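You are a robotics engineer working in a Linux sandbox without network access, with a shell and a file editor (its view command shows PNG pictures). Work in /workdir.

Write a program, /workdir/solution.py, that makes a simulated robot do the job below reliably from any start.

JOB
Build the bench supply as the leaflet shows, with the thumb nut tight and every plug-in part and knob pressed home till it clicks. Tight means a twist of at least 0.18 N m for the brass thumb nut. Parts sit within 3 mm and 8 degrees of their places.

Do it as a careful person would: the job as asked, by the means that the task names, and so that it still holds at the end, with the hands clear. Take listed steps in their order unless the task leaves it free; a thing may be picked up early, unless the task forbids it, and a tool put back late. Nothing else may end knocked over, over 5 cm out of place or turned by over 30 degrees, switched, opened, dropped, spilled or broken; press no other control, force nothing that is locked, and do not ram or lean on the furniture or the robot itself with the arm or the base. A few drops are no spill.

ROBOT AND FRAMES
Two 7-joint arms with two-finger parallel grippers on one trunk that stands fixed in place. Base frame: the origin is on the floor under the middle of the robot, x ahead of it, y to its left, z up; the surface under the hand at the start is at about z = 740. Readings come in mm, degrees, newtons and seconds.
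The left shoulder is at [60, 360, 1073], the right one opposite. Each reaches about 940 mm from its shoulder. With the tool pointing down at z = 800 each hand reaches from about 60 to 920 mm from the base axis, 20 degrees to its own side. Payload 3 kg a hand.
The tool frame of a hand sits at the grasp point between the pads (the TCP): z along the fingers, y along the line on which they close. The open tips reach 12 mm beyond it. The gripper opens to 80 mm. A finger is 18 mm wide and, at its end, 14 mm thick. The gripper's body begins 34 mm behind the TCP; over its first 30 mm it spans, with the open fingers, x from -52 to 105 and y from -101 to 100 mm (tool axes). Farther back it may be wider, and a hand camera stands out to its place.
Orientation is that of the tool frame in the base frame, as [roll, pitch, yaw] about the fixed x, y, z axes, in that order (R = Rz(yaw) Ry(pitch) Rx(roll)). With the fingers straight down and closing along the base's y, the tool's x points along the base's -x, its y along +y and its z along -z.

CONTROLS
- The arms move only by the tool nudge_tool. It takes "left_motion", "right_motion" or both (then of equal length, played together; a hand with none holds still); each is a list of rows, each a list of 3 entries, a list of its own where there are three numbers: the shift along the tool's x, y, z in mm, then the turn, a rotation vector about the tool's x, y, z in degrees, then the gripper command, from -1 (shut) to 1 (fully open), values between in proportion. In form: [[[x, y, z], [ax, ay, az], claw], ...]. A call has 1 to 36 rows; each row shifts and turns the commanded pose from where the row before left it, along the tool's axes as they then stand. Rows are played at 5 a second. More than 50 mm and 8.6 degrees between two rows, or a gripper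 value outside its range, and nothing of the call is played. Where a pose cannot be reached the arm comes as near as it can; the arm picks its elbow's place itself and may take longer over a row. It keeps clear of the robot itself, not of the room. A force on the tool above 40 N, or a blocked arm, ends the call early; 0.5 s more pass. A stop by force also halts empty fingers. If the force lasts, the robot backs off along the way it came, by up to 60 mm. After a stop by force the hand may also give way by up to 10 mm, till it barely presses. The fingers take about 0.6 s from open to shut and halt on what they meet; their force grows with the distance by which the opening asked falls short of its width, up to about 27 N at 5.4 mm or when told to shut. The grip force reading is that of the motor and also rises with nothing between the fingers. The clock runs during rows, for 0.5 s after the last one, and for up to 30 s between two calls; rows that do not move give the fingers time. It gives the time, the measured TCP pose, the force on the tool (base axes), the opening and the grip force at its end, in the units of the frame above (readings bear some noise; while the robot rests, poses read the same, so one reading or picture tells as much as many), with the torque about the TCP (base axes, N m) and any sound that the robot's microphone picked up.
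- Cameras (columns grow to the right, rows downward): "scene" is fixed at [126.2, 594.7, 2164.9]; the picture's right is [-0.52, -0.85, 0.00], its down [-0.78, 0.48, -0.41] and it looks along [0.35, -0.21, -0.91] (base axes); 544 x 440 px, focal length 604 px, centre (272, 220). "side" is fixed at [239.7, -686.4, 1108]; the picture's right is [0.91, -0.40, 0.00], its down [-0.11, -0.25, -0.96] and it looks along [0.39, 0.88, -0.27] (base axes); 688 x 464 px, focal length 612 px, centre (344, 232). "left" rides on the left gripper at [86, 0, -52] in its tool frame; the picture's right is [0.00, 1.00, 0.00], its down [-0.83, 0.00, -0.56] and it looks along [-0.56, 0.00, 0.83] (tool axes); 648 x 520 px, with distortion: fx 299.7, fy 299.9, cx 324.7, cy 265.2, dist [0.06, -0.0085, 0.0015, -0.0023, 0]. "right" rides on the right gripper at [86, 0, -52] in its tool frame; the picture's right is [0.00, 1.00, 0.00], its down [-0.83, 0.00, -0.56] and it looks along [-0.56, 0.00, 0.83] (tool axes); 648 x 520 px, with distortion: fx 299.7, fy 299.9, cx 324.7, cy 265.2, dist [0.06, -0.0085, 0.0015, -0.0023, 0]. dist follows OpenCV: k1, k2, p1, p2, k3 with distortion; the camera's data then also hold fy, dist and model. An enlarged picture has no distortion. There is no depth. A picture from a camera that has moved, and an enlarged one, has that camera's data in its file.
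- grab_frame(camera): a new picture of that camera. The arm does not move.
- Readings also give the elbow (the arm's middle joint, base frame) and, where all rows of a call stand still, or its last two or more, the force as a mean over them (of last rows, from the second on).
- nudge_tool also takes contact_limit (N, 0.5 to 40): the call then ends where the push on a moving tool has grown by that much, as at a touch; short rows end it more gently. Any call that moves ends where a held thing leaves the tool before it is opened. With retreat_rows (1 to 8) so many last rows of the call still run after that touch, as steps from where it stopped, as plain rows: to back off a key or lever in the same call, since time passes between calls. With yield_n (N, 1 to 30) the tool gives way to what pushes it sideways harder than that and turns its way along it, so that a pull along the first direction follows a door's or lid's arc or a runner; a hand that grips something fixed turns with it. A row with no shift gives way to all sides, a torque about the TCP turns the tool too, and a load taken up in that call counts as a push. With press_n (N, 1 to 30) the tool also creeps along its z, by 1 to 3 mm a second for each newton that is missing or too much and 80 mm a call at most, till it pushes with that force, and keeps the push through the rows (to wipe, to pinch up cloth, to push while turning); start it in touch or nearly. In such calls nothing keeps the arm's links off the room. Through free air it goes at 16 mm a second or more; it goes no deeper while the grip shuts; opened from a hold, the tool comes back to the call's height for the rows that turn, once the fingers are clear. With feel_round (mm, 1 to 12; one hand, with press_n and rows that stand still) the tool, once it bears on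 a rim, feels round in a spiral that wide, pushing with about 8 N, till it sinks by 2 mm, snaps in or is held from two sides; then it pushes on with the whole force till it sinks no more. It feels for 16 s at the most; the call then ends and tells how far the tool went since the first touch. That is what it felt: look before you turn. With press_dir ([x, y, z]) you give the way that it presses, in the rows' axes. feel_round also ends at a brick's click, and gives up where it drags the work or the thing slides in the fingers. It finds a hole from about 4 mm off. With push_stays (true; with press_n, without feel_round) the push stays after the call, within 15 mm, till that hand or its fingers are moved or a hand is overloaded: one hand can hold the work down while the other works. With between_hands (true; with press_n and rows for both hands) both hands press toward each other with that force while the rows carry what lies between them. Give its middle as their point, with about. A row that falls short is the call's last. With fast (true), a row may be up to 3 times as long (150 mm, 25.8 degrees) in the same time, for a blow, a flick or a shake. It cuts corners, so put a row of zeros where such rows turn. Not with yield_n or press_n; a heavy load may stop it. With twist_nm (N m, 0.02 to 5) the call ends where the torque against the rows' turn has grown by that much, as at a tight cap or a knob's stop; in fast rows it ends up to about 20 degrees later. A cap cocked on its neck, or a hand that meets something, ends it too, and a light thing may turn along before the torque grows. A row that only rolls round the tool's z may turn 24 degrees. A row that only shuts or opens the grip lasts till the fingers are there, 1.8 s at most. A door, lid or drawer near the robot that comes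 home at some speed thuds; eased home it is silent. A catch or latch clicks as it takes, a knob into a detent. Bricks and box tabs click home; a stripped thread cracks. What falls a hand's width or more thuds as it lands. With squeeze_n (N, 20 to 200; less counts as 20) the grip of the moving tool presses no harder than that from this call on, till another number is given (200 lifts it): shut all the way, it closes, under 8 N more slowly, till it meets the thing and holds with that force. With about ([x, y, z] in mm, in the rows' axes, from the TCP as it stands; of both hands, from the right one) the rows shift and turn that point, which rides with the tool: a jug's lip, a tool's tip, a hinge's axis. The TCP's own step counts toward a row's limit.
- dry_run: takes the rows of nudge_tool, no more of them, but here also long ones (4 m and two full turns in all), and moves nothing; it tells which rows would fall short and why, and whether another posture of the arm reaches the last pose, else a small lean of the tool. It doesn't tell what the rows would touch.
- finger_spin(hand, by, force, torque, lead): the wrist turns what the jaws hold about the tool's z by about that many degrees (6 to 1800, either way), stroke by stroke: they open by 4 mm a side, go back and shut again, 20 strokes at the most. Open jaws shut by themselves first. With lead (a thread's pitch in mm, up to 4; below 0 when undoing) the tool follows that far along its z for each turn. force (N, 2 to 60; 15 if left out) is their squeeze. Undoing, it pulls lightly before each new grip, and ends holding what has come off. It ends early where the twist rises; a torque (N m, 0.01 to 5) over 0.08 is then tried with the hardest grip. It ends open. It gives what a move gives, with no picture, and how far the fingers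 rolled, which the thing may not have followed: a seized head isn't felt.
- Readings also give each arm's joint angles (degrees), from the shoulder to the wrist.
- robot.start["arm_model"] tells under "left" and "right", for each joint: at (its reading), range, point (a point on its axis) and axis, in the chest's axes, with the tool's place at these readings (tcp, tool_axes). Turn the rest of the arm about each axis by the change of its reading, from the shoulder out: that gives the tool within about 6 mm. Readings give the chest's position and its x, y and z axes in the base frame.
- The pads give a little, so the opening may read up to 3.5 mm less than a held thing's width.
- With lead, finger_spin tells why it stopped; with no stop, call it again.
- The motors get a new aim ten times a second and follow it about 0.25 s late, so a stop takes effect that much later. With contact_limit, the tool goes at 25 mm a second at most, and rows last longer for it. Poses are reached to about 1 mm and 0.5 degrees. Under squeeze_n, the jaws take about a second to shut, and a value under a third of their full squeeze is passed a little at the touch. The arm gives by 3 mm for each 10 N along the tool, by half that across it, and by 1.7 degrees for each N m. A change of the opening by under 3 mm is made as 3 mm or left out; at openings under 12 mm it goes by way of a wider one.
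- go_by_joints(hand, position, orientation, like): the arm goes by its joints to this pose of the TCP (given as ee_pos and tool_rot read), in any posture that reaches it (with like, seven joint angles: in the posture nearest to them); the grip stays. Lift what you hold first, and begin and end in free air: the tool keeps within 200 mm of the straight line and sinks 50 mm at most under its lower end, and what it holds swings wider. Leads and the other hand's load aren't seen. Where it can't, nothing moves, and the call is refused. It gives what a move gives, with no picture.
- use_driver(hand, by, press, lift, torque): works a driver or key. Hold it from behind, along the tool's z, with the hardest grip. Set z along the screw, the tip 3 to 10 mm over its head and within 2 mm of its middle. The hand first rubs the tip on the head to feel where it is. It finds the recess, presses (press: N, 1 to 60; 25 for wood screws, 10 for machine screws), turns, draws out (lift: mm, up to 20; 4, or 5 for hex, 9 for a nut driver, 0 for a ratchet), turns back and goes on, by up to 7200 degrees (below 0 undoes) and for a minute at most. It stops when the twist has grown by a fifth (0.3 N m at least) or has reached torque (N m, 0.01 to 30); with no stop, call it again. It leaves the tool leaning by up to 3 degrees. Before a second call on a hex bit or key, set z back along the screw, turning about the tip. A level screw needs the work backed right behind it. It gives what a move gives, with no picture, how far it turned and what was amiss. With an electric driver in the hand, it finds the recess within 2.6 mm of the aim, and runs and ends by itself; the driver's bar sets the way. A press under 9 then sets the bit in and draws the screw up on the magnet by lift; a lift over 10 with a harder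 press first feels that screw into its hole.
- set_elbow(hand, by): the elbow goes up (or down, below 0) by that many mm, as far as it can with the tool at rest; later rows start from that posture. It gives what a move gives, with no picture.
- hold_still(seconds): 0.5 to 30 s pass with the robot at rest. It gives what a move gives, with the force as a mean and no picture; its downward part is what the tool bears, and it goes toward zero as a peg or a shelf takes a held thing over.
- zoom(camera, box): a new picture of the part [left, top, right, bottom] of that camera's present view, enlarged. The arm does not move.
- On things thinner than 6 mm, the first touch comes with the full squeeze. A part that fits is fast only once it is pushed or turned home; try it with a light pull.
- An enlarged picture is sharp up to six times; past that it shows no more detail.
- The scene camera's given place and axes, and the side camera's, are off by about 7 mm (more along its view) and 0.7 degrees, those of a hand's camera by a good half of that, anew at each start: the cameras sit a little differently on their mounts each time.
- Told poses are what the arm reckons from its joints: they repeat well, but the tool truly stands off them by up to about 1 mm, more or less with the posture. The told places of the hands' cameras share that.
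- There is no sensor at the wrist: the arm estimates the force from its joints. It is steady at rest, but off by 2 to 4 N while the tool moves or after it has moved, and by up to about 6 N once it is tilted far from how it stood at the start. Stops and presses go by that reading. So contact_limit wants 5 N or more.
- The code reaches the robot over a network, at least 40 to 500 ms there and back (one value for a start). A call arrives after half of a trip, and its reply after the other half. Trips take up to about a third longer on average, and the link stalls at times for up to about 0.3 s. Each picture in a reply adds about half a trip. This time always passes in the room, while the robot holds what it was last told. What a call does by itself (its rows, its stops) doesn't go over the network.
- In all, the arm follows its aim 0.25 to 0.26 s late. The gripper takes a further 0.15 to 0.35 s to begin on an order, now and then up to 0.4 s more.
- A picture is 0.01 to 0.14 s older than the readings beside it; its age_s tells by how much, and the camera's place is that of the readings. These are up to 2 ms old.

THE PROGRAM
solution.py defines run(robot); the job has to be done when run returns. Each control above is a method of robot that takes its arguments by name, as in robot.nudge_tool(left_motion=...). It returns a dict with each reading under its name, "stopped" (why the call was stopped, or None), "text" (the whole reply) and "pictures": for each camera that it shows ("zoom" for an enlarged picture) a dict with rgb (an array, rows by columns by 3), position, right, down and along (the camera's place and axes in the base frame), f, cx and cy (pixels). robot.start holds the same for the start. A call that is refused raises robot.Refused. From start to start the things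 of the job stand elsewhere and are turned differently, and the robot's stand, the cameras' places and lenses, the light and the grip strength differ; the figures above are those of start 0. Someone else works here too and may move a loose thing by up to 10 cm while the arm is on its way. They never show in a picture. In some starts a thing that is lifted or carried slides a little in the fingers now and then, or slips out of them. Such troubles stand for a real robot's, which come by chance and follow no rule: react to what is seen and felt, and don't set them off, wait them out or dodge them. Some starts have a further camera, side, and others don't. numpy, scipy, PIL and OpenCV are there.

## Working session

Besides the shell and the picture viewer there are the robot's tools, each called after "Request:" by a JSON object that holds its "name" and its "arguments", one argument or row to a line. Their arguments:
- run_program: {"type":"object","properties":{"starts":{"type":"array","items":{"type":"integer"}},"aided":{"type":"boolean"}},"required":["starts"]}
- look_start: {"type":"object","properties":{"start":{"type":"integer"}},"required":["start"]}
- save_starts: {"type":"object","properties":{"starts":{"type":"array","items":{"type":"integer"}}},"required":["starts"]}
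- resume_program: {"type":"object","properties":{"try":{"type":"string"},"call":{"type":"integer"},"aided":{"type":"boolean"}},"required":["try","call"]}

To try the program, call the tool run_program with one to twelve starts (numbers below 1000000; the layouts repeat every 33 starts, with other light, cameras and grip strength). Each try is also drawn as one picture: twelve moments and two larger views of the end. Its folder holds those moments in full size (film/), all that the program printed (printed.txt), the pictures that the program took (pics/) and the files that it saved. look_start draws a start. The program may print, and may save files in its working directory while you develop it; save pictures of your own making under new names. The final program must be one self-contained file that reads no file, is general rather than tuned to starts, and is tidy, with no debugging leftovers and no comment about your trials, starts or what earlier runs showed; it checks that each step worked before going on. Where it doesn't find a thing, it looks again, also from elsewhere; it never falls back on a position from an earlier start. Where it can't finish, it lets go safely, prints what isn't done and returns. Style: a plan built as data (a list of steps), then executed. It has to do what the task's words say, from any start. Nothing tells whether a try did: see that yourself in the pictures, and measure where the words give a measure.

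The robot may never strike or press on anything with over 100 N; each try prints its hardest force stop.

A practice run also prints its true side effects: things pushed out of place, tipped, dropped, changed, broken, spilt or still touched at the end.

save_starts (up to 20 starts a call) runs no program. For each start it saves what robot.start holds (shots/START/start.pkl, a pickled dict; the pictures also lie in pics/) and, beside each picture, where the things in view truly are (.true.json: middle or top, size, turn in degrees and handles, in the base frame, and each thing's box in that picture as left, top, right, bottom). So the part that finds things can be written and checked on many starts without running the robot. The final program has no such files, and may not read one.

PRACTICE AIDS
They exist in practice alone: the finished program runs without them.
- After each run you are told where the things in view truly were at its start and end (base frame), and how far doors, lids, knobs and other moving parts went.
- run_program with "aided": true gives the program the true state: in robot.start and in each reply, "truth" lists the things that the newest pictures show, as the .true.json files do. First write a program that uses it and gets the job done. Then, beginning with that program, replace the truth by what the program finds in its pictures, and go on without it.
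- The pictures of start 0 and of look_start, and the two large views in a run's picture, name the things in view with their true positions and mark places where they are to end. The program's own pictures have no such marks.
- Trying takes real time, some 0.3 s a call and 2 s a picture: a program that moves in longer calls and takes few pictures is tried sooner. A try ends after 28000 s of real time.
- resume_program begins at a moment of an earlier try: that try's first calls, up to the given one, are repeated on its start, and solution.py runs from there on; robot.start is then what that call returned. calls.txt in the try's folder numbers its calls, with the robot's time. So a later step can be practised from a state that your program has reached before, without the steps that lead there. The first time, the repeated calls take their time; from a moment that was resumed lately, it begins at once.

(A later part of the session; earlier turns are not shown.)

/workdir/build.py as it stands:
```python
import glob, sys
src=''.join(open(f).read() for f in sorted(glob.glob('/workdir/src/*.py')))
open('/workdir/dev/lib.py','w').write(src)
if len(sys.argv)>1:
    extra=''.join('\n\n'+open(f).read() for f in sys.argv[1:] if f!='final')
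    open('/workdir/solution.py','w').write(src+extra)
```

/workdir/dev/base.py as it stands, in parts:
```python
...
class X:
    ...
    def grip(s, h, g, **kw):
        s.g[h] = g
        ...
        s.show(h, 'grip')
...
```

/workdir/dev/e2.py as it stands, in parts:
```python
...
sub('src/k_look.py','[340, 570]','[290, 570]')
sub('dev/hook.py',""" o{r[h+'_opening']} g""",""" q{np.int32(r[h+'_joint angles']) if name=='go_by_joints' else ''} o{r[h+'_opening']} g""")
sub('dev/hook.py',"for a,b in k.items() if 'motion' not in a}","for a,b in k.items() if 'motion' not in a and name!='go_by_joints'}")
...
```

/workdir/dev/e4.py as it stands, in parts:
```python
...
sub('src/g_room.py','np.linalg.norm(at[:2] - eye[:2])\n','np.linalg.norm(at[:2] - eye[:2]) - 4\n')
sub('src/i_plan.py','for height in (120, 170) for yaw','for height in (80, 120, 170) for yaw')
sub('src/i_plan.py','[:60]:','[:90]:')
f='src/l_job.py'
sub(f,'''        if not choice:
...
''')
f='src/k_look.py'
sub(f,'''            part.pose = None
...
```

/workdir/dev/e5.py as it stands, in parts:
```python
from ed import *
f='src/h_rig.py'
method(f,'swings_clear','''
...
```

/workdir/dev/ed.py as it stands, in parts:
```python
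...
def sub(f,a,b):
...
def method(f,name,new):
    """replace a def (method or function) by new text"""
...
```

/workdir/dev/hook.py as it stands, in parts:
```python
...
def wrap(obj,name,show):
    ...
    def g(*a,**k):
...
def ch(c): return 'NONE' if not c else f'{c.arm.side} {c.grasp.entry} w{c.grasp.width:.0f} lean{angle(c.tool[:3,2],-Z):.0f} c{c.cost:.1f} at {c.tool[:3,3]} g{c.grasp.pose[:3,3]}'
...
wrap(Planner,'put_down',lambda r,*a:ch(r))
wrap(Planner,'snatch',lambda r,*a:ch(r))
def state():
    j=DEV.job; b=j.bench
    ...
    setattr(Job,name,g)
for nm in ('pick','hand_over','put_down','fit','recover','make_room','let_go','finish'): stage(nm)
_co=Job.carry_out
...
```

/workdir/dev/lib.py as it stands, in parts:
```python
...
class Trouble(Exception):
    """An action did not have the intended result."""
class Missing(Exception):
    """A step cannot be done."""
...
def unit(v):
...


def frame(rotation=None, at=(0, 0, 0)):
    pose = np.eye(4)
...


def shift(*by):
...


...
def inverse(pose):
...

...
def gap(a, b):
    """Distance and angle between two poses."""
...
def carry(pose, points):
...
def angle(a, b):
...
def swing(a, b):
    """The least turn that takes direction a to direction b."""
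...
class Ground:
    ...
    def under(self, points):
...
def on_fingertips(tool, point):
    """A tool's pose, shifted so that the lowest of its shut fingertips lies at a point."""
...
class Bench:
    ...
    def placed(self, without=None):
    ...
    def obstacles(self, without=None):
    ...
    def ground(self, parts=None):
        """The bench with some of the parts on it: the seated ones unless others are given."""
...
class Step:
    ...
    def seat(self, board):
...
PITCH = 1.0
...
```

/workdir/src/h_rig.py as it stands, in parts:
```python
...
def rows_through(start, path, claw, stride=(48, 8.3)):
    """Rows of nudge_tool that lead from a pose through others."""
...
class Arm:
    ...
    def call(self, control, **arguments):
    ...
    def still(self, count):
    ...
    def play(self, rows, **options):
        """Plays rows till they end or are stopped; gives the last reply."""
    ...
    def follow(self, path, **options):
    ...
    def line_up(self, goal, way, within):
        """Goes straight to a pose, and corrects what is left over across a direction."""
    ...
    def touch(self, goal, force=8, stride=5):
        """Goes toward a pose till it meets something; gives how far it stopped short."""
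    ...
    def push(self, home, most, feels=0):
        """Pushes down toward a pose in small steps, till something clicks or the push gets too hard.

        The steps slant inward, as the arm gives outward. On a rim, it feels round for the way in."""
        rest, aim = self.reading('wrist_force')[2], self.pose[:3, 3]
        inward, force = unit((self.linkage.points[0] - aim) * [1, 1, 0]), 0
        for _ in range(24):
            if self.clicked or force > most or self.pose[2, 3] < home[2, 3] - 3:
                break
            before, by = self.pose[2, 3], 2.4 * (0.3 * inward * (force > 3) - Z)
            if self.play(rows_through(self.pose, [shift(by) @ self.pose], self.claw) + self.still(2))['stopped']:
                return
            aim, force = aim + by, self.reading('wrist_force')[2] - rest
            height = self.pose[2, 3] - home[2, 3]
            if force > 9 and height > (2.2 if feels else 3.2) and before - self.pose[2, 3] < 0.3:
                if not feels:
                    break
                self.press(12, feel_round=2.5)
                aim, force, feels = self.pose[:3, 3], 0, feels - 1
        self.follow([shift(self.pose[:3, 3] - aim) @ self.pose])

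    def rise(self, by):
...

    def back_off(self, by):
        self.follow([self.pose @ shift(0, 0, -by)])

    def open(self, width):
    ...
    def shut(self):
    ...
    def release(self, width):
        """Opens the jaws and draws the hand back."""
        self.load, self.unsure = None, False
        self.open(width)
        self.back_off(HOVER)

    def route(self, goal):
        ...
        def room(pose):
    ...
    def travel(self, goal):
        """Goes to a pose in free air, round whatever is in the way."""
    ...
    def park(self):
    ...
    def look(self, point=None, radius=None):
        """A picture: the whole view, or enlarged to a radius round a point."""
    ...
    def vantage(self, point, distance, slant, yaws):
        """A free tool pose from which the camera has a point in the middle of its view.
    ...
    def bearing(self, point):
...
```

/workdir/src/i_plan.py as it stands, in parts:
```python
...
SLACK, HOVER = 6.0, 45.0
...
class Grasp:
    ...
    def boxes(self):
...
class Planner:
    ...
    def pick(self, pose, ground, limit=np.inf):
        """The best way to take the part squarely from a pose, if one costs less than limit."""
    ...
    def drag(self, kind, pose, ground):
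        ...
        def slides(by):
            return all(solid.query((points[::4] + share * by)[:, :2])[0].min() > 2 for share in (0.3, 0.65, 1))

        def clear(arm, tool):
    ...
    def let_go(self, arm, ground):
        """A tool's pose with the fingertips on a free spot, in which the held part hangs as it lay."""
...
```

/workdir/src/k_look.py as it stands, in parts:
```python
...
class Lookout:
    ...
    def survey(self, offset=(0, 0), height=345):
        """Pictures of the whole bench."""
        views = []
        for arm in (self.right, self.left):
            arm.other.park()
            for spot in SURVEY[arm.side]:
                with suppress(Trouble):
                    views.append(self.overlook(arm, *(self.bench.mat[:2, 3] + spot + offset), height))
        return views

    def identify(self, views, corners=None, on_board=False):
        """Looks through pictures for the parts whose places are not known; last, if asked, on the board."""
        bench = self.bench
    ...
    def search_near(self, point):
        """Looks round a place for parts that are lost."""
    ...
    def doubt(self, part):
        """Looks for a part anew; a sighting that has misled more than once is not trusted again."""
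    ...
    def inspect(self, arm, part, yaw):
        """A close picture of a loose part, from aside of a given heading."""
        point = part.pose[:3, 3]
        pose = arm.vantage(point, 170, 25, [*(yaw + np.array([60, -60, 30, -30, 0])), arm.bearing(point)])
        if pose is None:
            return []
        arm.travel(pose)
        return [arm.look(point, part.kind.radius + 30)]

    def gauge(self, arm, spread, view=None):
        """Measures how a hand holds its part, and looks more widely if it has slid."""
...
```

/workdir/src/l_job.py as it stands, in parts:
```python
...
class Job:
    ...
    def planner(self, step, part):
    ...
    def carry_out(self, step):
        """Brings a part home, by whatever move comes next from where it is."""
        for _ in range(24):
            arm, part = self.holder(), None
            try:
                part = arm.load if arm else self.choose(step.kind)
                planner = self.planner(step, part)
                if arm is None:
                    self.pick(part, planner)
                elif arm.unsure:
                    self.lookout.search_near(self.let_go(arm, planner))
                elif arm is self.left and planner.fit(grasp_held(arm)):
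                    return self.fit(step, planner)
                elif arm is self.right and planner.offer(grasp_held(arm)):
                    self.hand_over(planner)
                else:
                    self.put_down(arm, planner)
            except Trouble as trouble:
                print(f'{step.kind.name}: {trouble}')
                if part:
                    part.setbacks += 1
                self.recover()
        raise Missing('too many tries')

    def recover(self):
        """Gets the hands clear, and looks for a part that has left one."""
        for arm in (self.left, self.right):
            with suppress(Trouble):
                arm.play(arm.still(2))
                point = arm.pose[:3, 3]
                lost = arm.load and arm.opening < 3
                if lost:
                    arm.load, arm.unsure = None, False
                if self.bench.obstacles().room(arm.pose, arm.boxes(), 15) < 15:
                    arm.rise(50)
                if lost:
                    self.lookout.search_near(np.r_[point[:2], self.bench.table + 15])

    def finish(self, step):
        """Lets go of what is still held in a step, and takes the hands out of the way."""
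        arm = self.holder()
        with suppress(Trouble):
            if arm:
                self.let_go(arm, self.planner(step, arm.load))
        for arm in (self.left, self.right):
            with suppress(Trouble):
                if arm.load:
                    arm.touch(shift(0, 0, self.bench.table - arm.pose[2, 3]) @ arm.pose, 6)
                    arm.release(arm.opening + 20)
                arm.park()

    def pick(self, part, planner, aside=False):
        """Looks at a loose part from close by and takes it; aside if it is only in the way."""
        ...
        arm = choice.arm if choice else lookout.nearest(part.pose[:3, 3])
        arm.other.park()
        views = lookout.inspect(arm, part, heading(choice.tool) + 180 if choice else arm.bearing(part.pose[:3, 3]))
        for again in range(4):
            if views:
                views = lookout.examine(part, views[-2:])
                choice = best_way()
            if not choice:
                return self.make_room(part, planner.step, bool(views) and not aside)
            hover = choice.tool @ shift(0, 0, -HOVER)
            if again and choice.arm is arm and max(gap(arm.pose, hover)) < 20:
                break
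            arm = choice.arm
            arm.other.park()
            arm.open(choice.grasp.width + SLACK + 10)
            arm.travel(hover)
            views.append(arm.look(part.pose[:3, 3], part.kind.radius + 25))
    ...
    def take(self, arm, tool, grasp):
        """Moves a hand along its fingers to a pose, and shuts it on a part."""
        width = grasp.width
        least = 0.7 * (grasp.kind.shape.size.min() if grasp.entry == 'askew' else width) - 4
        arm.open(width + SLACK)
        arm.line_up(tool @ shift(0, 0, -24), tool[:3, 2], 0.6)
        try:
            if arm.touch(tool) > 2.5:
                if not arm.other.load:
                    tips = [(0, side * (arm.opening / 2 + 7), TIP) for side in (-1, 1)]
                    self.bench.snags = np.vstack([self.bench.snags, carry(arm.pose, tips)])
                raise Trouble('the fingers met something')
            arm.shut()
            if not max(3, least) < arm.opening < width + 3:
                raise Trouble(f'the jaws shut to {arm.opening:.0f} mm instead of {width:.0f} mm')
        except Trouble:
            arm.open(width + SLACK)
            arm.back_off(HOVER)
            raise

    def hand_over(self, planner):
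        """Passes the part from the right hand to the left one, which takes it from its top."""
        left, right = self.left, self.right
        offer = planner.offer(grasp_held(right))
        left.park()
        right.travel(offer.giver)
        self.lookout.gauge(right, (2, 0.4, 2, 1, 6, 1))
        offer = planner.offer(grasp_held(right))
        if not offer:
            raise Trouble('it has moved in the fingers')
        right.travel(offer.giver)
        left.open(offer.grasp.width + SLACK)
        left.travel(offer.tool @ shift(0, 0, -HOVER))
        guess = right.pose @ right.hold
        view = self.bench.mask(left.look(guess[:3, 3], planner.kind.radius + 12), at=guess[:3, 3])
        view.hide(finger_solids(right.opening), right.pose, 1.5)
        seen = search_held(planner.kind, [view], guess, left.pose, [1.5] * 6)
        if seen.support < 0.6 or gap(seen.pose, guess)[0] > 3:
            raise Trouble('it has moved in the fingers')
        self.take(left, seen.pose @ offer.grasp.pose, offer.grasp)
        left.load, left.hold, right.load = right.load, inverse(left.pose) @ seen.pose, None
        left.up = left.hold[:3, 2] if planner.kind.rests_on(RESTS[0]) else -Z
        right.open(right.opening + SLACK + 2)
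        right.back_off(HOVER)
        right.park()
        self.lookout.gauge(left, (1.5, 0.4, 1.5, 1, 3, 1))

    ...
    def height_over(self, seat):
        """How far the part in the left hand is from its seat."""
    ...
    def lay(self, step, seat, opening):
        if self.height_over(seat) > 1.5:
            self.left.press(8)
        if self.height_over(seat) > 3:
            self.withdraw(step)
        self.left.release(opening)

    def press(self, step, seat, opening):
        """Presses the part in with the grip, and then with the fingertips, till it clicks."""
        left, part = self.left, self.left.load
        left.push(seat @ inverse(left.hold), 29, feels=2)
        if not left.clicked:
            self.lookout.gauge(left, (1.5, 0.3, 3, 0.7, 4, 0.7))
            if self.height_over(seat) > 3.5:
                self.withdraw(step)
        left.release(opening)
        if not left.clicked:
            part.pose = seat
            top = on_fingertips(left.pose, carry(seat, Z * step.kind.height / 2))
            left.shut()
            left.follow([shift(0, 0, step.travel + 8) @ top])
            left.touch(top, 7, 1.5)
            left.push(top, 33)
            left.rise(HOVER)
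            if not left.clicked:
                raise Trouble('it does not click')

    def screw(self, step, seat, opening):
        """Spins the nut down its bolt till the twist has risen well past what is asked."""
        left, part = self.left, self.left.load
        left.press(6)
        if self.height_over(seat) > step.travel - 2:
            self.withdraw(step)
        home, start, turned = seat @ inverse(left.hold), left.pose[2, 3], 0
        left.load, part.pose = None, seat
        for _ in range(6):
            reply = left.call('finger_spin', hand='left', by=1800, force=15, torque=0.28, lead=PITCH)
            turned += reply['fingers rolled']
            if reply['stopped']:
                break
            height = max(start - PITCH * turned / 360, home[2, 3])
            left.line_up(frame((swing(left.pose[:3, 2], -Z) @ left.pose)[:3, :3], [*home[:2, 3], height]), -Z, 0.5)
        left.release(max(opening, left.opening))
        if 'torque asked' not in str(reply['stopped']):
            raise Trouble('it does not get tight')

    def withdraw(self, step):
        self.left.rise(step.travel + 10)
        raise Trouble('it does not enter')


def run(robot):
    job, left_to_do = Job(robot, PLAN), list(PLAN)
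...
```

```bash
cd /workdir; python3 - <<'E'
import sys; sys.path.insert(0,'dev')
from ed import *
P,R,J,K='src/i_plan.py','src/h_rig.py','src/l_job.py','src/k_look.py'
sub(P,'''            return all(solid.query((points[::4] + share * by)[:, :2])[0].min() > 2 for share in (0.3, 0.65, 1))
''','''            return ground.under(middle + by + 10 * unit(by)) > foot - 3 and all(
                solid.query((points[::4] + share * by)[:, :2])[0].min() > 2 for share in (0.3, 0.65, 1))
''')
method(R,'press','''
    def press(self, force, path=(), **options):
        """Bears straight down with a force, along a path or for a moment."""
        self.play(rows_through(self.pose, path, self.claw, (5, 2)) + self.still(5),
                  press_n=force, press_dir=(self.pose[:3, :3].T @ -Z).tolist(), **options)
''')
sub(R,'''            height = self.pose[2, 3] - home[2, 3]
            if force > 9 and height > (2.2 if feels else 3.2) and before - self.pose[2, 3] < 0.3:
                if not feels:
                    break
''','''            if feels and force > 9 and before - 0.3 < self.pose[2, 3] > home[2, 3] + 2.2:
''')
sub(R,'''    def back_off(self, by):
        self.follow([self.pose @ shift(0, 0, -by)])
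''','''    def back_off(self, goal=None):
        """Moves gently away, back along the fingers or to a pose; if they are caught, it opens them wider."""
        goal = self.pose @ shift(0, 0, -HOVER) if goal is None else goal
        for more in (10, 25, 0):
            if self.touch(goal, 15, 16) < 8:
                return
            self.load = None
            self.open(self.opening + more)
        raise Missing(f'the {self.side} hand is caught')
''')
sub(R,"        self.back_off(HOVER)\n","        self.back_off()\n")
sub(J,"arm.back_off(HOVER)","arm.back_off()")
sub(J,"right.back_off(HOVER)","right.back_off()")
sub(K,'''        pose = arm.vantage(point, 170, 25, [*(yaw + np.array([60, -60, 30, -30, 0])), arm.bearing(point)])
        if pose is None:
            return []
        arm.travel(pose)
        return [arm.look(point, part.kind.radius + 30)]
''','''        for distance in (170, 250):
            pose = arm.vantage(point, distance, 25, [*(yaw + np.array([60, -60, 30, -30, 0])), arm.bearing(point)])
            if pose is not None:
                arm.travel(pose)
                return [arm.look(point, part.kind.radius + 30)]
        return []
''')
sub(J,'''                if part:
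                    part.setbacks += 1
                self.recover()
''','''                if part:
                    part.setbacks += 1
                    if arm and arm.load and part.setbacks % 3 == 0:
                        arm.unsure = True
                self.recover()
''')
method(J,'recover','''
    def recover(self):
        """Gets the hands clear, and looks for a part that has left one."""
        for arm in (self.left, self.right):
            with suppress(Trouble):
                arm.play(arm.still(2))
                point = arm.pose[:3, 3]
                lost = arm.load and arm.opening < 3
                if lost:
                    arm.load, arm.unsure = None, False
                self.get_clear(arm)
                if lost:
                    self.lookout.search_near(np.r_[point[:2], self.bench.table + 15])

    def get_clear(self, arm):
        if self.bench.obstacles().room(arm.pose, arm.boxes(), 15) < 15:
            arm.back_off(shift(0, 0, 50) @ arm.pose)
''')
sub(J,'''        with suppress(Trouble):
            if arm:
                self.let_go(arm, self.planner(step, arm.load))
        for arm in (self.left, self.right):
            with suppress(Trouble):
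''','''        with suppress(Trouble, Missing):
            if arm:
                self.let_go(arm, self.planner(step, arm.load))
        for arm in (self.left, self.right):
            with suppress(Trouble, Missing):
''')
sub(J,'''                    arm.release(arm.opening + 20)
                arm.park()
''','''                    arm.release(arm.opening + 20)
                self.get_clear(arm)
                arm.park()
''')
sub(J,"return self.make_room(part, planner.step, bool(views) and not aside)","return self.make_room(part, planner, not aside)")
method(J,'make_room','''
    def make_room(self, part, planner, wanted):
        """Slides a part that can't be taken to an opener place, or else lifts a neighbour of a wanted one away."""
        bench = self.bench
        bench.snags, part.setbacks = bench.snags[:0], part.setbacks + 1
        others = [other for other in bench.placed(part)
                  if wanted and not other.seated and gap(other.pose, part.pose)[0] < 120]
        choice = (part.setbacks % 2 or not others) and planner.drag(part.kind, part.pose, bench.ground())
        if choice:
            return self.drag(part, choice)
        if others:
            other = min(others, key=lambda other: (other.setbacks, gap(other.pose, part.pose)[0]))
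            other.setbacks += 1
            return self.pick(other, self.planner(planner.step, other), aside=True)
        self.lookout.doubt(part)
        raise Trouble(f'there is no way to take the {part.kind.name}')

    def drag(self, part, choice):
        arm = choice.arm
        arm.other.park()
        arm.shut()
        arm.travel(choice.tool @ shift(0, 0, -HOVER))
        if arm.touch(choice.tool @ shift(0, 0, 5), 6) > 2:
            arm.press(7, [shift(choice.by) @ arm.pose])
            part.pose = shift(choice.by) @ part.pose
        arm.back_off()
''')
sub(J,"if seen.support < 0.6 or gap(seen.pose, guess)[0] > 3:","if seen.support < 0.6 or gap(seen.pose, guess)[0] > (6 if seen.support > 0.85 else 3):")
sub(J,'''            self.withdraw(step)
        self.left.release(opening)
''','''            self.withdraw(step)
        self.left.rise(2)
        self.left.release(opening)
''')
method(J,'press','''
    def press(self, step, seat, opening):
        """Presses the part in with the grip, and then with the fingertips, till it clicks."""
        left, part = self.left, self.left.load
        left.push(seat @ inverse(left.hold), 29, feels=2)
        if not left.clicked:
            self.lookout.gauge(left, (1.5, 0.3, 3, 0.7, 4, 0.7))
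            if self.height_over(seat) > max(3.5, step.travel - 3):
                self.withdraw(step)
        part.pose = seat
        left.release(opening)
        top = on_fingertips(left.pose, carry(seat, Z * step.kind.height / 2))
        for force in (28, 34):
            if not left.clicked:
                left.shut()
                left.follow([shift(0, 0, step.travel + 8) @ top])
                left.touch(top, 7, 1.5)
                left.push(top, force)
                left.rise(HOVER)
        if not left.clicked:
            raise Trouble('it does not click')
''')
method(J,'screw','''
    def screw(self, step, seat, opening):
        """Spins the nut down its bolt till the twist has risen, and then twists it as hard as the pads grip."""
        left, part = self.left, self.left.load
        left.press(6)
        if self.height_over(seat) > step.travel - 2:
            self.withdraw(step)
        upright = (swing(left.pose[:3, 2], -Z) @ left.pose)[:3, :3]
        home = frame(upright, np.r_[seat[:2, 3], (seat @ inverse(left.hold))[2, 3]])
        turns, rises = (left.pose[2, 3] - home[2, 3]) / PITCH, 0
        left.load, part.pose = None, seat
        for _ in range(12):
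            reply = left.call('finger_spin', hand='left', by=1800, force=15, torque=0.25, lead=PITCH)
            turns -= reply['fingers rolled'] / 360
            rises += 'twist' in str(reply['stopped']) and turns < 1.5
            left.open(left.opening)
            left.line_up(shift(0, 0, PITCH * max(turns, 0)) @ home, -Z, 0.5)
            if rises == 2 or turns < -4:
                break
        left.shut()
        left.play([[[0, 0, 0], [0, 0, 4], left.claw]] * 10 + left.still(2))
        left.release(opening + 6)
        if turns > 1.5:
            raise Trouble('it does not go down its bolt')
''')
method(J,'withdraw','''
    def withdraw(self, step):
        """Lifts a part off a place that it has not entered, unless it holds fast there after all."""
        if self.left.touch(shift(0, 0, step.travel + 10) @ self.left.pose, 14) < step.travel + 4:
            raise Trouble('it does not enter')
''')
sub('dev/hook.py',"'make_room','let_go','finish')","'make_room','drag','let_go','finish')")
sub('dev/hook.py',"wrap(Planner,'snatch',lambda r,*a:ch(r))","wrap(Planner,'snatch',lambda r,*a:ch(r))\nwrap(Planner,'drag',lambda r,*a:r and f'{r.arm.side} by {r.by} lean {angle(r.tool[:3,2],-Z):.0f} at {r.tool[:3,3]}')")
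E
grep -n "finger_spin\|fingers rolled" -r runs/021_start9/log.txt | head -2 | cut -c1-100; grep -A3 "^\[147\]" runs/021_start9/log.txt | cut -c1-170; python3 build.py; python3 dev/lint.py
```

```text
171:[147]    finger_spin left n0 {'hand': 'left', 'by': 1800, 'force': 15, 'torque': 0.28, 'lead': 1
174:[150]    finger_spin left n0 {'hand': 'left', 'by': 1800, 'force': 15, 'torque': 0.28, 'lead': 1
[147]    finger_spin left n0 {'hand': 'left', 'by': 1800, 'force': 15, 'torque': 0.28, 'lead': 1.0} t299 p[724.3 297.9 827.8] r[-179.6   -1.3  -43.3] F[1.4 1.7 1. ] M[-0.
[148]    nudge_tool left n2  t301 p[724.5 297.8 828. ] r[-179.9   -0.3  -43.3] F[1.3 0.8 3.4] q o26.6 g39.3  
[149]    nudge_tool left n2  t302 p[724.6 297.7 828. ] r[180.    0.4 -43.3] F[-1.5  1.5  3.8] q o26.6 g39.2  
[150]    finger_spin left n0 {'hand': 'left', 'by': 1800, 'force': 15, 'torque': 0.28, 'lead': 1.0} t364 p[724.9 297.5 825. ] r[179.8  -0.3 -44. ] F[1.9 0.4 0.4] M[-0.12,
unused around in lathed
unused solid in sample_edges
unused normals in sample_edges
unused u in walled
unused v in walled
unused x in walled
unused y in walled
unused high in walled
unused paint in walled
unused wall in walled
unused link in finger_solids
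unused side in link
unused shape in refine
unused step in lambda
unused facing in sight_fingers
unused tool_seen in seen_with
unused moved in seen_with
unused paints in spots_of
unused steps in find_board
unused board in find_mat
unused mat in find_leaflet
unused spot in search_part
unused steps in search_part
unused width in fingertips
unused without in placed
unused loose in mask
unused depth in mask
unused level in meeting
unused turns in offer
unused kind in snatch
unused tall in free_spots
unused spot in let_go
unused spin in put_down
unused wanted in make_room
attr? bench mean 586
long 746 125
long 1005 121
long 1094 121
long 1561 125
long 1562 121
```

```bash
cd /workdir && ls dev src && wc -l src/*
```

```text
dev:
a.txt
b.txt
base.py
bias.py
board_par.json
calL.npy
calR.npy
calib.py
cases.pkl
collect1.py
colours.pkl
e1.py
e2.py
e3.py
e4.py
e5.py
ed.py
exp_hand.py
exp_nut.py
exp_nut2.py
exp_press.py
f1.py
f2.py
f3.py
f4.py
f5.py
f6.py
f7.py
g1.py
g2.py
h9.py
hard.txt
hard1.txt
hard2.txt
hook.py
j1.py
lg.sh
lib.py
lint.py
meas.py
meas_board.py
mont.py
mounts.pkl
mounts2.pkl
plan2.py
plan_test.py
poses0.pkl
pt.py
reach.py
refit.py
replay.py
room_overlay.py
s1.py
s2.py
s3.py
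s4.py
s5.py
s6.py
s7.py
solution_014.py
surv.py
t.py
tools.py
tr.sh
world0.pkl
world6.pkl
x_prec.py

src:
a_head.py
b_shape.py
c_things.py
d_arm.py
e_view.py
f_find.py
g_room.py
h_rig.py
i_plan.py
j_steps.py
k_look.py
l_job.py
   101 src/a_head.py
   153 src/b_shape.py
   160 src/c_things.py
    68 src/d_arm.py
   249 src/e_view.py
   262 src/f_find.py
   130 src/g_room.py
   256 src/h_rig.py
   331 src/i_plan.py
    45 src/j_steps.py
   201 src/k_look.py
   322 src/l_job.py
  2278 total
```

```bash
cd /workdir && python3 build.py && python3 mk.py && cd /tmp && python3 -c "import runpy; runpy.run_path('/workdir/solution.py')" && cd /workdir && cat src/a_head.py src/j_steps.py src/l_job.py
```

```text
"""Builds the bench supply that the leaflet shows.

The hand cameras are calibrated on the board, and parts are found by matching solid models to
pictures. Parts that lie on their side are righted by passing them from the right hand to the
left, which fits everything. The job is the list PLAN; each step is checked before the next.
Units: mm, degrees, newtons. A pose is a 4 x 4 matrix.
"""
import itertools
from contextlib import suppress
from dataclasses import dataclass
from functools import cache, cached_property

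import cv2
import numpy as np
from scipy.optimize import least_squares
from scipy.spatial import ConvexHull, KDTree
from scipy.spatial.transform import Rotation


class Trouble(Exception):
    """An action did not have the intended result."""


class Missing(Exception):
    """A step cannot be done."""


# ---------------------------------------------------------------- poses

X, Y, Z = np.eye(3)


def unit(v):
    v = np.asarray(v, float)
    return v / (np.linalg.norm(v, axis=-1, keepdims=True) + 1e-12)


def frame(rotation=None, at=(0, 0, 0)):
    pose = np.eye(4)
    if rotation is not None:
        pose[:3, :3] = rotation
    pose[:3, 3] = at
    return pose


def shift(*by):
    return frame(at=np.ravel(by))


def turn(axis, degrees):
    return frame(cv2.Rodrigues(np.radians(degrees) * np.asarray(axis, float))[0])


def nudged(step):
    """The pose given by three shifts and a rotation vector."""
    return shift(step[:3]) @ turn(step[3:], 1)


def inverse(pose):
    return frame(pose[:3, :3].T, -pose[:3, :3].T @ pose[:3, 3])


def step_of(pose):
    """The three shifts and the rotation vector of a pose."""
    return np.r_[pose[:3, 3], Rotation.from_matrix(pose[:3, :3]).as_rotvec(degrees=True)]


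def gap(a, b):
    """Distance and angle between two poses."""
    step = step_of(inverse(a) @ b)
    return np.linalg.norm(step[:3]), np.linalg.norm(step[3:])


def carry(pose, points):
    return np.asarray(points, float) @ pose[:3, :3].T + pose[:3, 3]


def angle(a, b):
    return np.degrees(np.arccos(np.clip(unit(a) @ unit(b), -1, 1)))


def swing(a, b):
    """The least turn that takes direction a to direction b."""
    axis = np.cross(unit(a), unit(b))
    if np.linalg.norm(axis) < 1e-6:
        axis = np.cross(a, np.roll(a, 1) * [1, -1, 2])
    return turn(unit(axis), angle(a, b))


def heading(pose):
    return np.degrees(np.arctan2(pose[1, 0], pose[0, 0]))


DOWN = turn(Y, 180)


def pointing(yaw, lean=0):
    """The tool pointing down, turned by yaw; a positive lean raises its camera."""
    return turn(Z, yaw) @ turn(Y, lean) @ DOWN




# ---------------------------------------------------------------- the plan

@dataclass
class Step:
    """A part's place on the board, with the heights of its foot as it enters and once it is home."""
    action: str
    kind: Kind
    place: tuple
    mouth: float
    floor: float
    most_lean: float = 35

    @property
    def travel(self):
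        return self.mouth - self.floor

    def seat(self, board):
        return board @ shift(*self.place, self.floor + self.kind.height / 2)


PITCH = 1.0
PLAN = [
    Step('lay', RING, (-103, 60), 52, 0),
    Step('lay', DISC, (-103, 60), 52, 28.3, 20),
    Step('screw', NUT, (-103, 60), 52, 40, 6),
    Step('press', FAN, (112, 60), 10, 0),
    Step('press', REGULATOR, (-20, 60), 8, 0),
    Step('press', REGULATOR, (45, 60), 8, 0),
    Step('press', RECTIFIER, (-118, -6), 5, 0),
    Step('press', CAPACITOR, (-72, -2), 7, 0),
    Step('press', CAPACITOR, (-32, -2), 7, 0),
    Step('press', CAPACITOR, (8, -2), 7, 0),
    Step('press', CAPACITOR, (48, -2), 7, 0),
    Step('press', RELAY, (125, -6), 8, 0),
    Step('press', RELAY, (87, -6), 8, 0),
    Step('press', RED_FUSE, (-122, -64), 13, 2),
    Step('press', BLUE_FUSE, (-88, -64), 13, 2),
    Step('press', YELLOW_FUSE, (-54, -64), 13, 2),
    Step('press', TERMINAL, (-10, -66), 8, 0),
    Step('press', TERMINAL, (34, -66), 8, 0),
    Step('press', RED_KNOB, (80, -66), 21, 9),
    Step('press', WHITE_KNOB, (122, -66), 21, 9),
]


# ---------------------------------------------------------------- doing the job

class Job:
    """Carries out the steps of a plan."""

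    def __init__(self, robot, plan):
        readings, self.bench = dict(robot.start), Bench([step.kind for step in plan])
        self.left, self.right = (Arm(robot, side, readings, self.bench) for side in ('left', 'right'))
        self.left.other, self.right.other = self.right, self.left
        self.lookout = Lookout(self.bench, self.left, self.right)

    def planner(self, step, part):
        return Planner(self.left, self.right, step, step.seat(self.bench.board), self.bench.obstacles(part))

    def holder(self):
        return self.left if self.left.load else self.right if self.right.load else None

    def set_up(self):
        for _ in range(3):
            try:
                return self.lookout.set_up()
            except Trouble as trouble:
                print(f'Setting up: {trouble}')
                self.recover()
        raise Missing('the bench cannot be made out')

    def choose(self, kind):
        """A loose part of a kind, the handiest one; it is looked for if none is known."""
        for offset, height in (((0, 0), 345), ((40, -60), 280), ((-40, 40), 280), (None, None)):
            parts = [part for part in self.bench.placed() if part.kind is kind and not part.seated]
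            if parts:
                return min(parts, key=lambda part: (part.setbacks, np.linalg.norm(part.pose[:2, 3] - STAGE)))
            if offset:
                self.lookout.identify(self.lookout.survey(offset, height), on_board=any(offset))
        raise Missing(f'no {kind.name} is to be seen')

    def carry_out(self, step):
        """Brings a part home, by whatever move comes next from where it is."""
        for _ in range(24):
            arm, part = self.holder(), None
            try:
                part = arm.load if arm else self.choose(step.kind)
                planner = self.planner(step, part)
                if arm is None:
                    self.pick(part, planner)
                elif arm.unsure:
                    self.lookout.search_near(self.let_go(arm, planner))
                elif arm is self.left and planner.fit(grasp_held(arm)):
                    return self.fit(step, planner)
                elif arm is self.right and planner.offer(grasp_held(arm)):
                    self.hand_over(planner)
                else:
                    self.put_down(arm, planner)
            except Trouble as trouble:
                print(f'{step.kind.name}: {trouble}')
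                if part:
                    part.setbacks += 1
                    if arm and arm.load and part.setbacks % 3 == 0:
                        arm.unsure = True
                self.recover()
        raise Missing('too many tries')

    def recover(self):
        """Gets the hands clear, and looks for a part that has left one."""
        for arm in (self.left, self.right):
            with suppress(Trouble):
                arm.play(arm.still(2))
                point = arm.pose[:3, 3]
                lost = arm.load and arm.opening < 3
                if lost:
                    arm.load, arm.unsure = None, False
                self.get_clear(arm)
                if lost:
                    self.lookout.search_near(np.r_[point[:2], self.bench.table + 15])

    def get_clear(self, arm):
        if self.bench.obstacles().room(arm.pose, arm.boxes(), 15) < 15:
            arm.back_off(shift(0, 0, 50) @ arm.pose)

    def finish(self, step):
        """Lets go of what is still held in a step, and takes the hands out of the way."""
        arm = self.holder()
        with suppress(Trouble, Missing):
            if arm:
                self.let_go(arm, self.planner(step, arm.load))
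        for arm in (self.left, self.right):
            with suppress(Trouble, Missing):
                if arm.load:
                    arm.touch(shift(0, 0, self.bench.table - arm.pose[2, 3]) @ arm.pose, 6)
                    arm.release(arm.opening + 20)
                self.get_clear(arm)
                arm.park()

    def pick(self, part, planner, aside=False):
        """Looks at a loose part from close by and takes it; aside if it is only in the way."""
        lookout, ground = self.lookout, self.bench.ground()

        def best_way():
            return not aside and planner.pick(part.pose, ground) or planner.snatch(part.kind, part.pose, ground)

        choice = best_way()
        arm = choice.arm if choice else lookout.nearest(part.pose[:3, 3])
        arm.other.park()
        views = lookout.inspect(arm, part, heading(choice.tool) + 180 if choice else arm.bearing(part.pose[:3, 3]))
        for again in range(4):
            if views:
                views = lookout.examine(part, views[-2:])
                choice = best_way()
            if not choice:
                return self.make_room(part, planner, not aside)
            hover = choice.tool @ shift(0, 0, -HOVER)
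            if again and choice.arm is arm and max(gap(arm.pose, hover)) < 20:
                break
            arm = choice.arm
            arm.other.park()
            arm.open(choice.grasp.width + SLACK + 10)
            arm.travel(hover)
            views.append(arm.look(part.pose[:3, 3], part.kind.radius + 25))
        self.take(arm, choice.tool, choice.grasp)
        arm.load, arm.hold, arm.up, part.pose = part, inverse(arm.pose) @ part.pose, arm.pose[2, :3], None
        arm.unsure, self.bench.snags = choice.grasp.entry == 'askew', self.bench.snags[:0]
        arm.rise(HOVER)
        if not arm.unsure:
            lookout.gauge(arm, (2, 0.4, 2, 1, 6, 1) if choice.grasp.entry != 'other' else (3, 1, 3, 12, 12, 8))

    def make_room(self, part, planner, wanted):
        """Slides a part that can't be taken to an opener place, or else lifts a neighbour of a wanted one away."""
        bench = self.bench
        bench.snags, part.setbacks = bench.snags[:0], part.setbacks + 1
        others = [other for other in bench.placed(part)
                  if wanted and not other.seated and gap(other.pose, part.pose)[0] < 120]
        choice = (part.setbacks % 2 or not others) and planner.drag(part.kind, part.pose, bench.ground())
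        if choice:
            return self.drag(part, choice)
        if others:
            other = min(others, key=lambda other: (other.setbacks, gap(other.pose, part.pose)[0]))
            other.setbacks += 1
            return self.pick(other, self.planner(planner.step, other), aside=True)
        self.lookout.doubt(part)
        raise Trouble(f'there is no way to take the {part.kind.name}')

    def drag(self, part, choice):
        arm = choice.arm
        arm.other.park()
        arm.shut()
        arm.travel(choice.tool @ shift(0, 0, -HOVER))
        if arm.touch(choice.tool @ shift(0, 0, 5), 6) > 2:
            arm.press(7, [shift(choice.by) @ arm.pose])
            part.pose = shift(choice.by) @ part.pose
        arm.back_off()

    def take(self, arm, tool, grasp):
        """Moves a hand along its fingers to a pose, and shuts it on a part."""
        width = grasp.width
        least = 0.7 * (grasp.kind.shape.size.min() if grasp.entry == 'askew' else width) - 4
        arm.open(width + SLACK)
        arm.line_up(tool @ shift(0, 0, -24), tool[:3, 2], 0.6)
        try:
            if arm.touch(tool) > 2.5:
                if not arm.other.load:
                    tips = [(0, side * (arm.opening / 2 + 7), TIP) for side in (-1, 1)]
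                    self.bench.snags = np.vstack([self.bench.snags, carry(arm.pose, tips)])
                raise Trouble('the fingers met something')
            arm.shut()
            if not max(3, least) < arm.opening < width + 3:
                raise Trouble(f'the jaws shut to {arm.opening:.0f} mm instead of {width:.0f} mm')
        except Trouble:
            arm.open(width + SLACK)
            arm.back_off()
            raise

    def hand_over(self, planner):
        """Passes the part from the right hand to the left one, which takes it from its top."""
        left, right = self.left, self.right
        offer = planner.offer(grasp_held(right))
        left.park()
        right.travel(offer.giver)
        self.lookout.gauge(right, (2, 0.4, 2, 1, 6, 1))
        offer = planner.offer(grasp_held(right))
        if not offer:
            raise Trouble('it has moved in the fingers')
        right.travel(offer.giver)
        left.open(offer.grasp.width + SLACK)
        left.travel(offer.tool @ shift(0, 0, -HOVER))
        guess = right.pose @ right.hold
        view = self.bench.mask(left.look(guess[:3, 3], planner.kind.radius + 12), at=guess[:3, 3])
        view.hide(finger_solids(right.opening), right.pose, 1.5)
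        seen = search_held(planner.kind, [view], guess, left.pose, [1.5] * 6)
        if seen.support < 0.6 or gap(seen.pose, guess)[0] > (6 if seen.support > 0.85 else 3):
            raise Trouble('it has moved in the fingers')
        self.take(left, seen.pose @ offer.grasp.pose, offer.grasp)
        left.load, left.hold, right.load = right.load, inverse(left.pose) @ seen.pose, None
        left.up = left.hold[:3, 2] if planner.kind.rests_on(RESTS[0]) else -Z
        right.open(right.opening + SLACK + 2)
        right.back_off()
        right.park()
        self.lookout.gauge(left, (1.5, 0.4, 1.5, 1, 3, 1))

    def put_down(self, arm, planner):
        """Sets the part down where it can be taken better."""
        choice = planner.put_down(arm, grasp_held(arm), self.bench.ground())
        if not choice:
            return self.lookout.search_near(self.let_go(arm, planner))
        arm.other.park()
        arm.travel(shift(0, 0, 30) @ choice.tool)
        arm.touch(choice.tool, 6)
        part = arm.load
        part.pose = arm.pose @ arm.hold
        arm.release(arm.opening + SLACK + 2)

    def let_go(self, arm, planner):
        """Lowers what a hand holds onto a free spot by touch, and gives that spot."""
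        tool = planner.let_go(arm, self.bench.ground())
        arm.other.park()
        arm.travel(shift(0, 0, 1.5 * arm.load.kind.radius + 20) @ tool)
        arm.touch(tool, 6)
        arm.release(arm.opening + 20)
        return tool[:3, 3]

    def fit(self, step, planner):
        """Lines the part up over its place, puts it home and checks that it is there."""
        left, bench, lookout, part = self.left, self.bench, self.lookout, self.left.load
        self.right.park()
        choice = planner.fit(grasp_held(left))
        way = inverse(step.seat(bench.board)) @ choice.tool @ left.hold
        for height in (max(step.travel + 12, 65), step.travel + 12):
            aim = shift(0, 0, height) @ step.seat(bench.board) @ way @ inverse(left.hold)
            if height > step.travel + 12 or gap(left.pose, aim)[0] > 70:
                left.travel(aim)
            else:
                left.follow([aim], contact_limit=10)
            view = left.look()
            lookout.gauge(left, (1.5, 0.3, 1.5, 0.7, 3, 0.7), view)
            lookout.check_board(view)
            seat = step.seat(bench.board) @ way
            home = seat @ inverse(left.hold)
            if max(gap(home, choice.tool)) > 5 or not planner.fit(grasp_held(left)):
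                raise Trouble('it has moved in the fingers')
        left.line_up(shift(0, 0, step.travel + 2.5) @ home, -Z, 0.25)
        left.clicked = False
        if left.touch(home, 7, 1.5) > step.travel - 1 and not left.clicked:
            left.press(12, feel_round=3)
        getattr(self, step.action)(step, seat, choice.grasp.width + SLACK)
        if not lookout.is_home(part, seat) and not (step.action == 'press' and left.clicked):
            raise Trouble('it is not at its place')
        part.pose, part.seated = seat, True

    def height_over(self, seat):
        """How far the part in the left hand is from its seat."""
        return gap(self.left.pose @ self.left.hold, seat)[0]

    def lay(self, step, seat, opening):
        if self.height_over(seat) > 1.5:
            self.left.press(8)
        if self.height_over(seat) > 3:
            self.withdraw(step)
        self.left.rise(2)
        self.left.release(opening)

    def press(self, step, seat, opening):
        """Presses the part in with the grip, and then with the fingertips, till it clicks."""
        left, part = self.left, self.left.load
        left.push(seat @ inverse(left.hold), 29, feels=2)
        if not left.clicked:
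            self.lookout.gauge(left, (1.5, 0.3, 3, 0.7, 4, 0.7))
            if self.height_over(seat) > max(3.5, step.travel - 3):
                self.withdraw(step)
        part.pose = seat
        left.release(opening)
        top = on_fingertips(left.pose, carry(seat, Z * step.kind.height / 2))
        for force in (28, 34):
            if not left.clicked:
                left.shut()
                left.follow([shift(0, 0, step.travel + 8) @ top])
                left.touch(top, 7, 1.5)
                left.push(top, force)
                left.rise(HOVER)
        if not left.clicked:
            raise Trouble('it does not click')

    def screw(self, step, seat, opening):
        """Spins the nut down its bolt till the twist has risen, and then twists it as hard as the pads grip."""
        left, part = self.left, self.left.load
        left.press(6)
        if self.height_over(seat) > step.travel - 2:
            self.withdraw(step)
        upright = (swing(left.pose[:3, 2], -Z) @ left.pose)[:3, :3]
        home = frame(upright, np.r_[seat[:2, 3], (seat @ inverse(left.hold))[2, 3]])
        turns, rises = (left.pose[2, 3] - home[2, 3]) / PITCH, 0
        left.load, part.pose = None, seat
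        for _ in range(12):
            reply = left.call('finger_spin', hand='left', by=1800, force=15, torque=0.25, lead=PITCH)
            turns -= reply['fingers rolled'] / 360
            rises += 'twist' in str(reply['stopped']) and turns < 1.5
            left.open(left.opening)
            left.line_up(shift(0, 0, PITCH * max(turns, 0)) @ home, -Z, 0.5)
            if rises == 2 or turns < -4:
                break
        left.shut()
        left.play([[[0, 0, 0], [0, 0, 4], left.claw]] * 10 + left.still(2))
        left.release(opening + 6)
        if turns > 1.5:
            raise Trouble('it does not go down its bolt')

    def withdraw(self, step):
        """Lifts a part off a place that it has not entered, unless it holds fast there after all."""
        if self.left.touch(shift(0, 0, step.travel + 10) @ self.left.pose, 14) < step.travel + 4:
            raise Trouble('it does not enter')


def run(robot):
    job, left_to_do = Job(robot, PLAN), list(PLAN)
    try:
        job.set_up()
        while left_to_do:
            job.carry_out(left_to_do[0])
            left_to_do.pop(0)
    except Missing as reason:
        print(f'Stopped, as {reason}. Not done:', ', '.join(step.kind.name for step in left_to_do))
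    job.finish((left_to_do or PLAN)[0])
```

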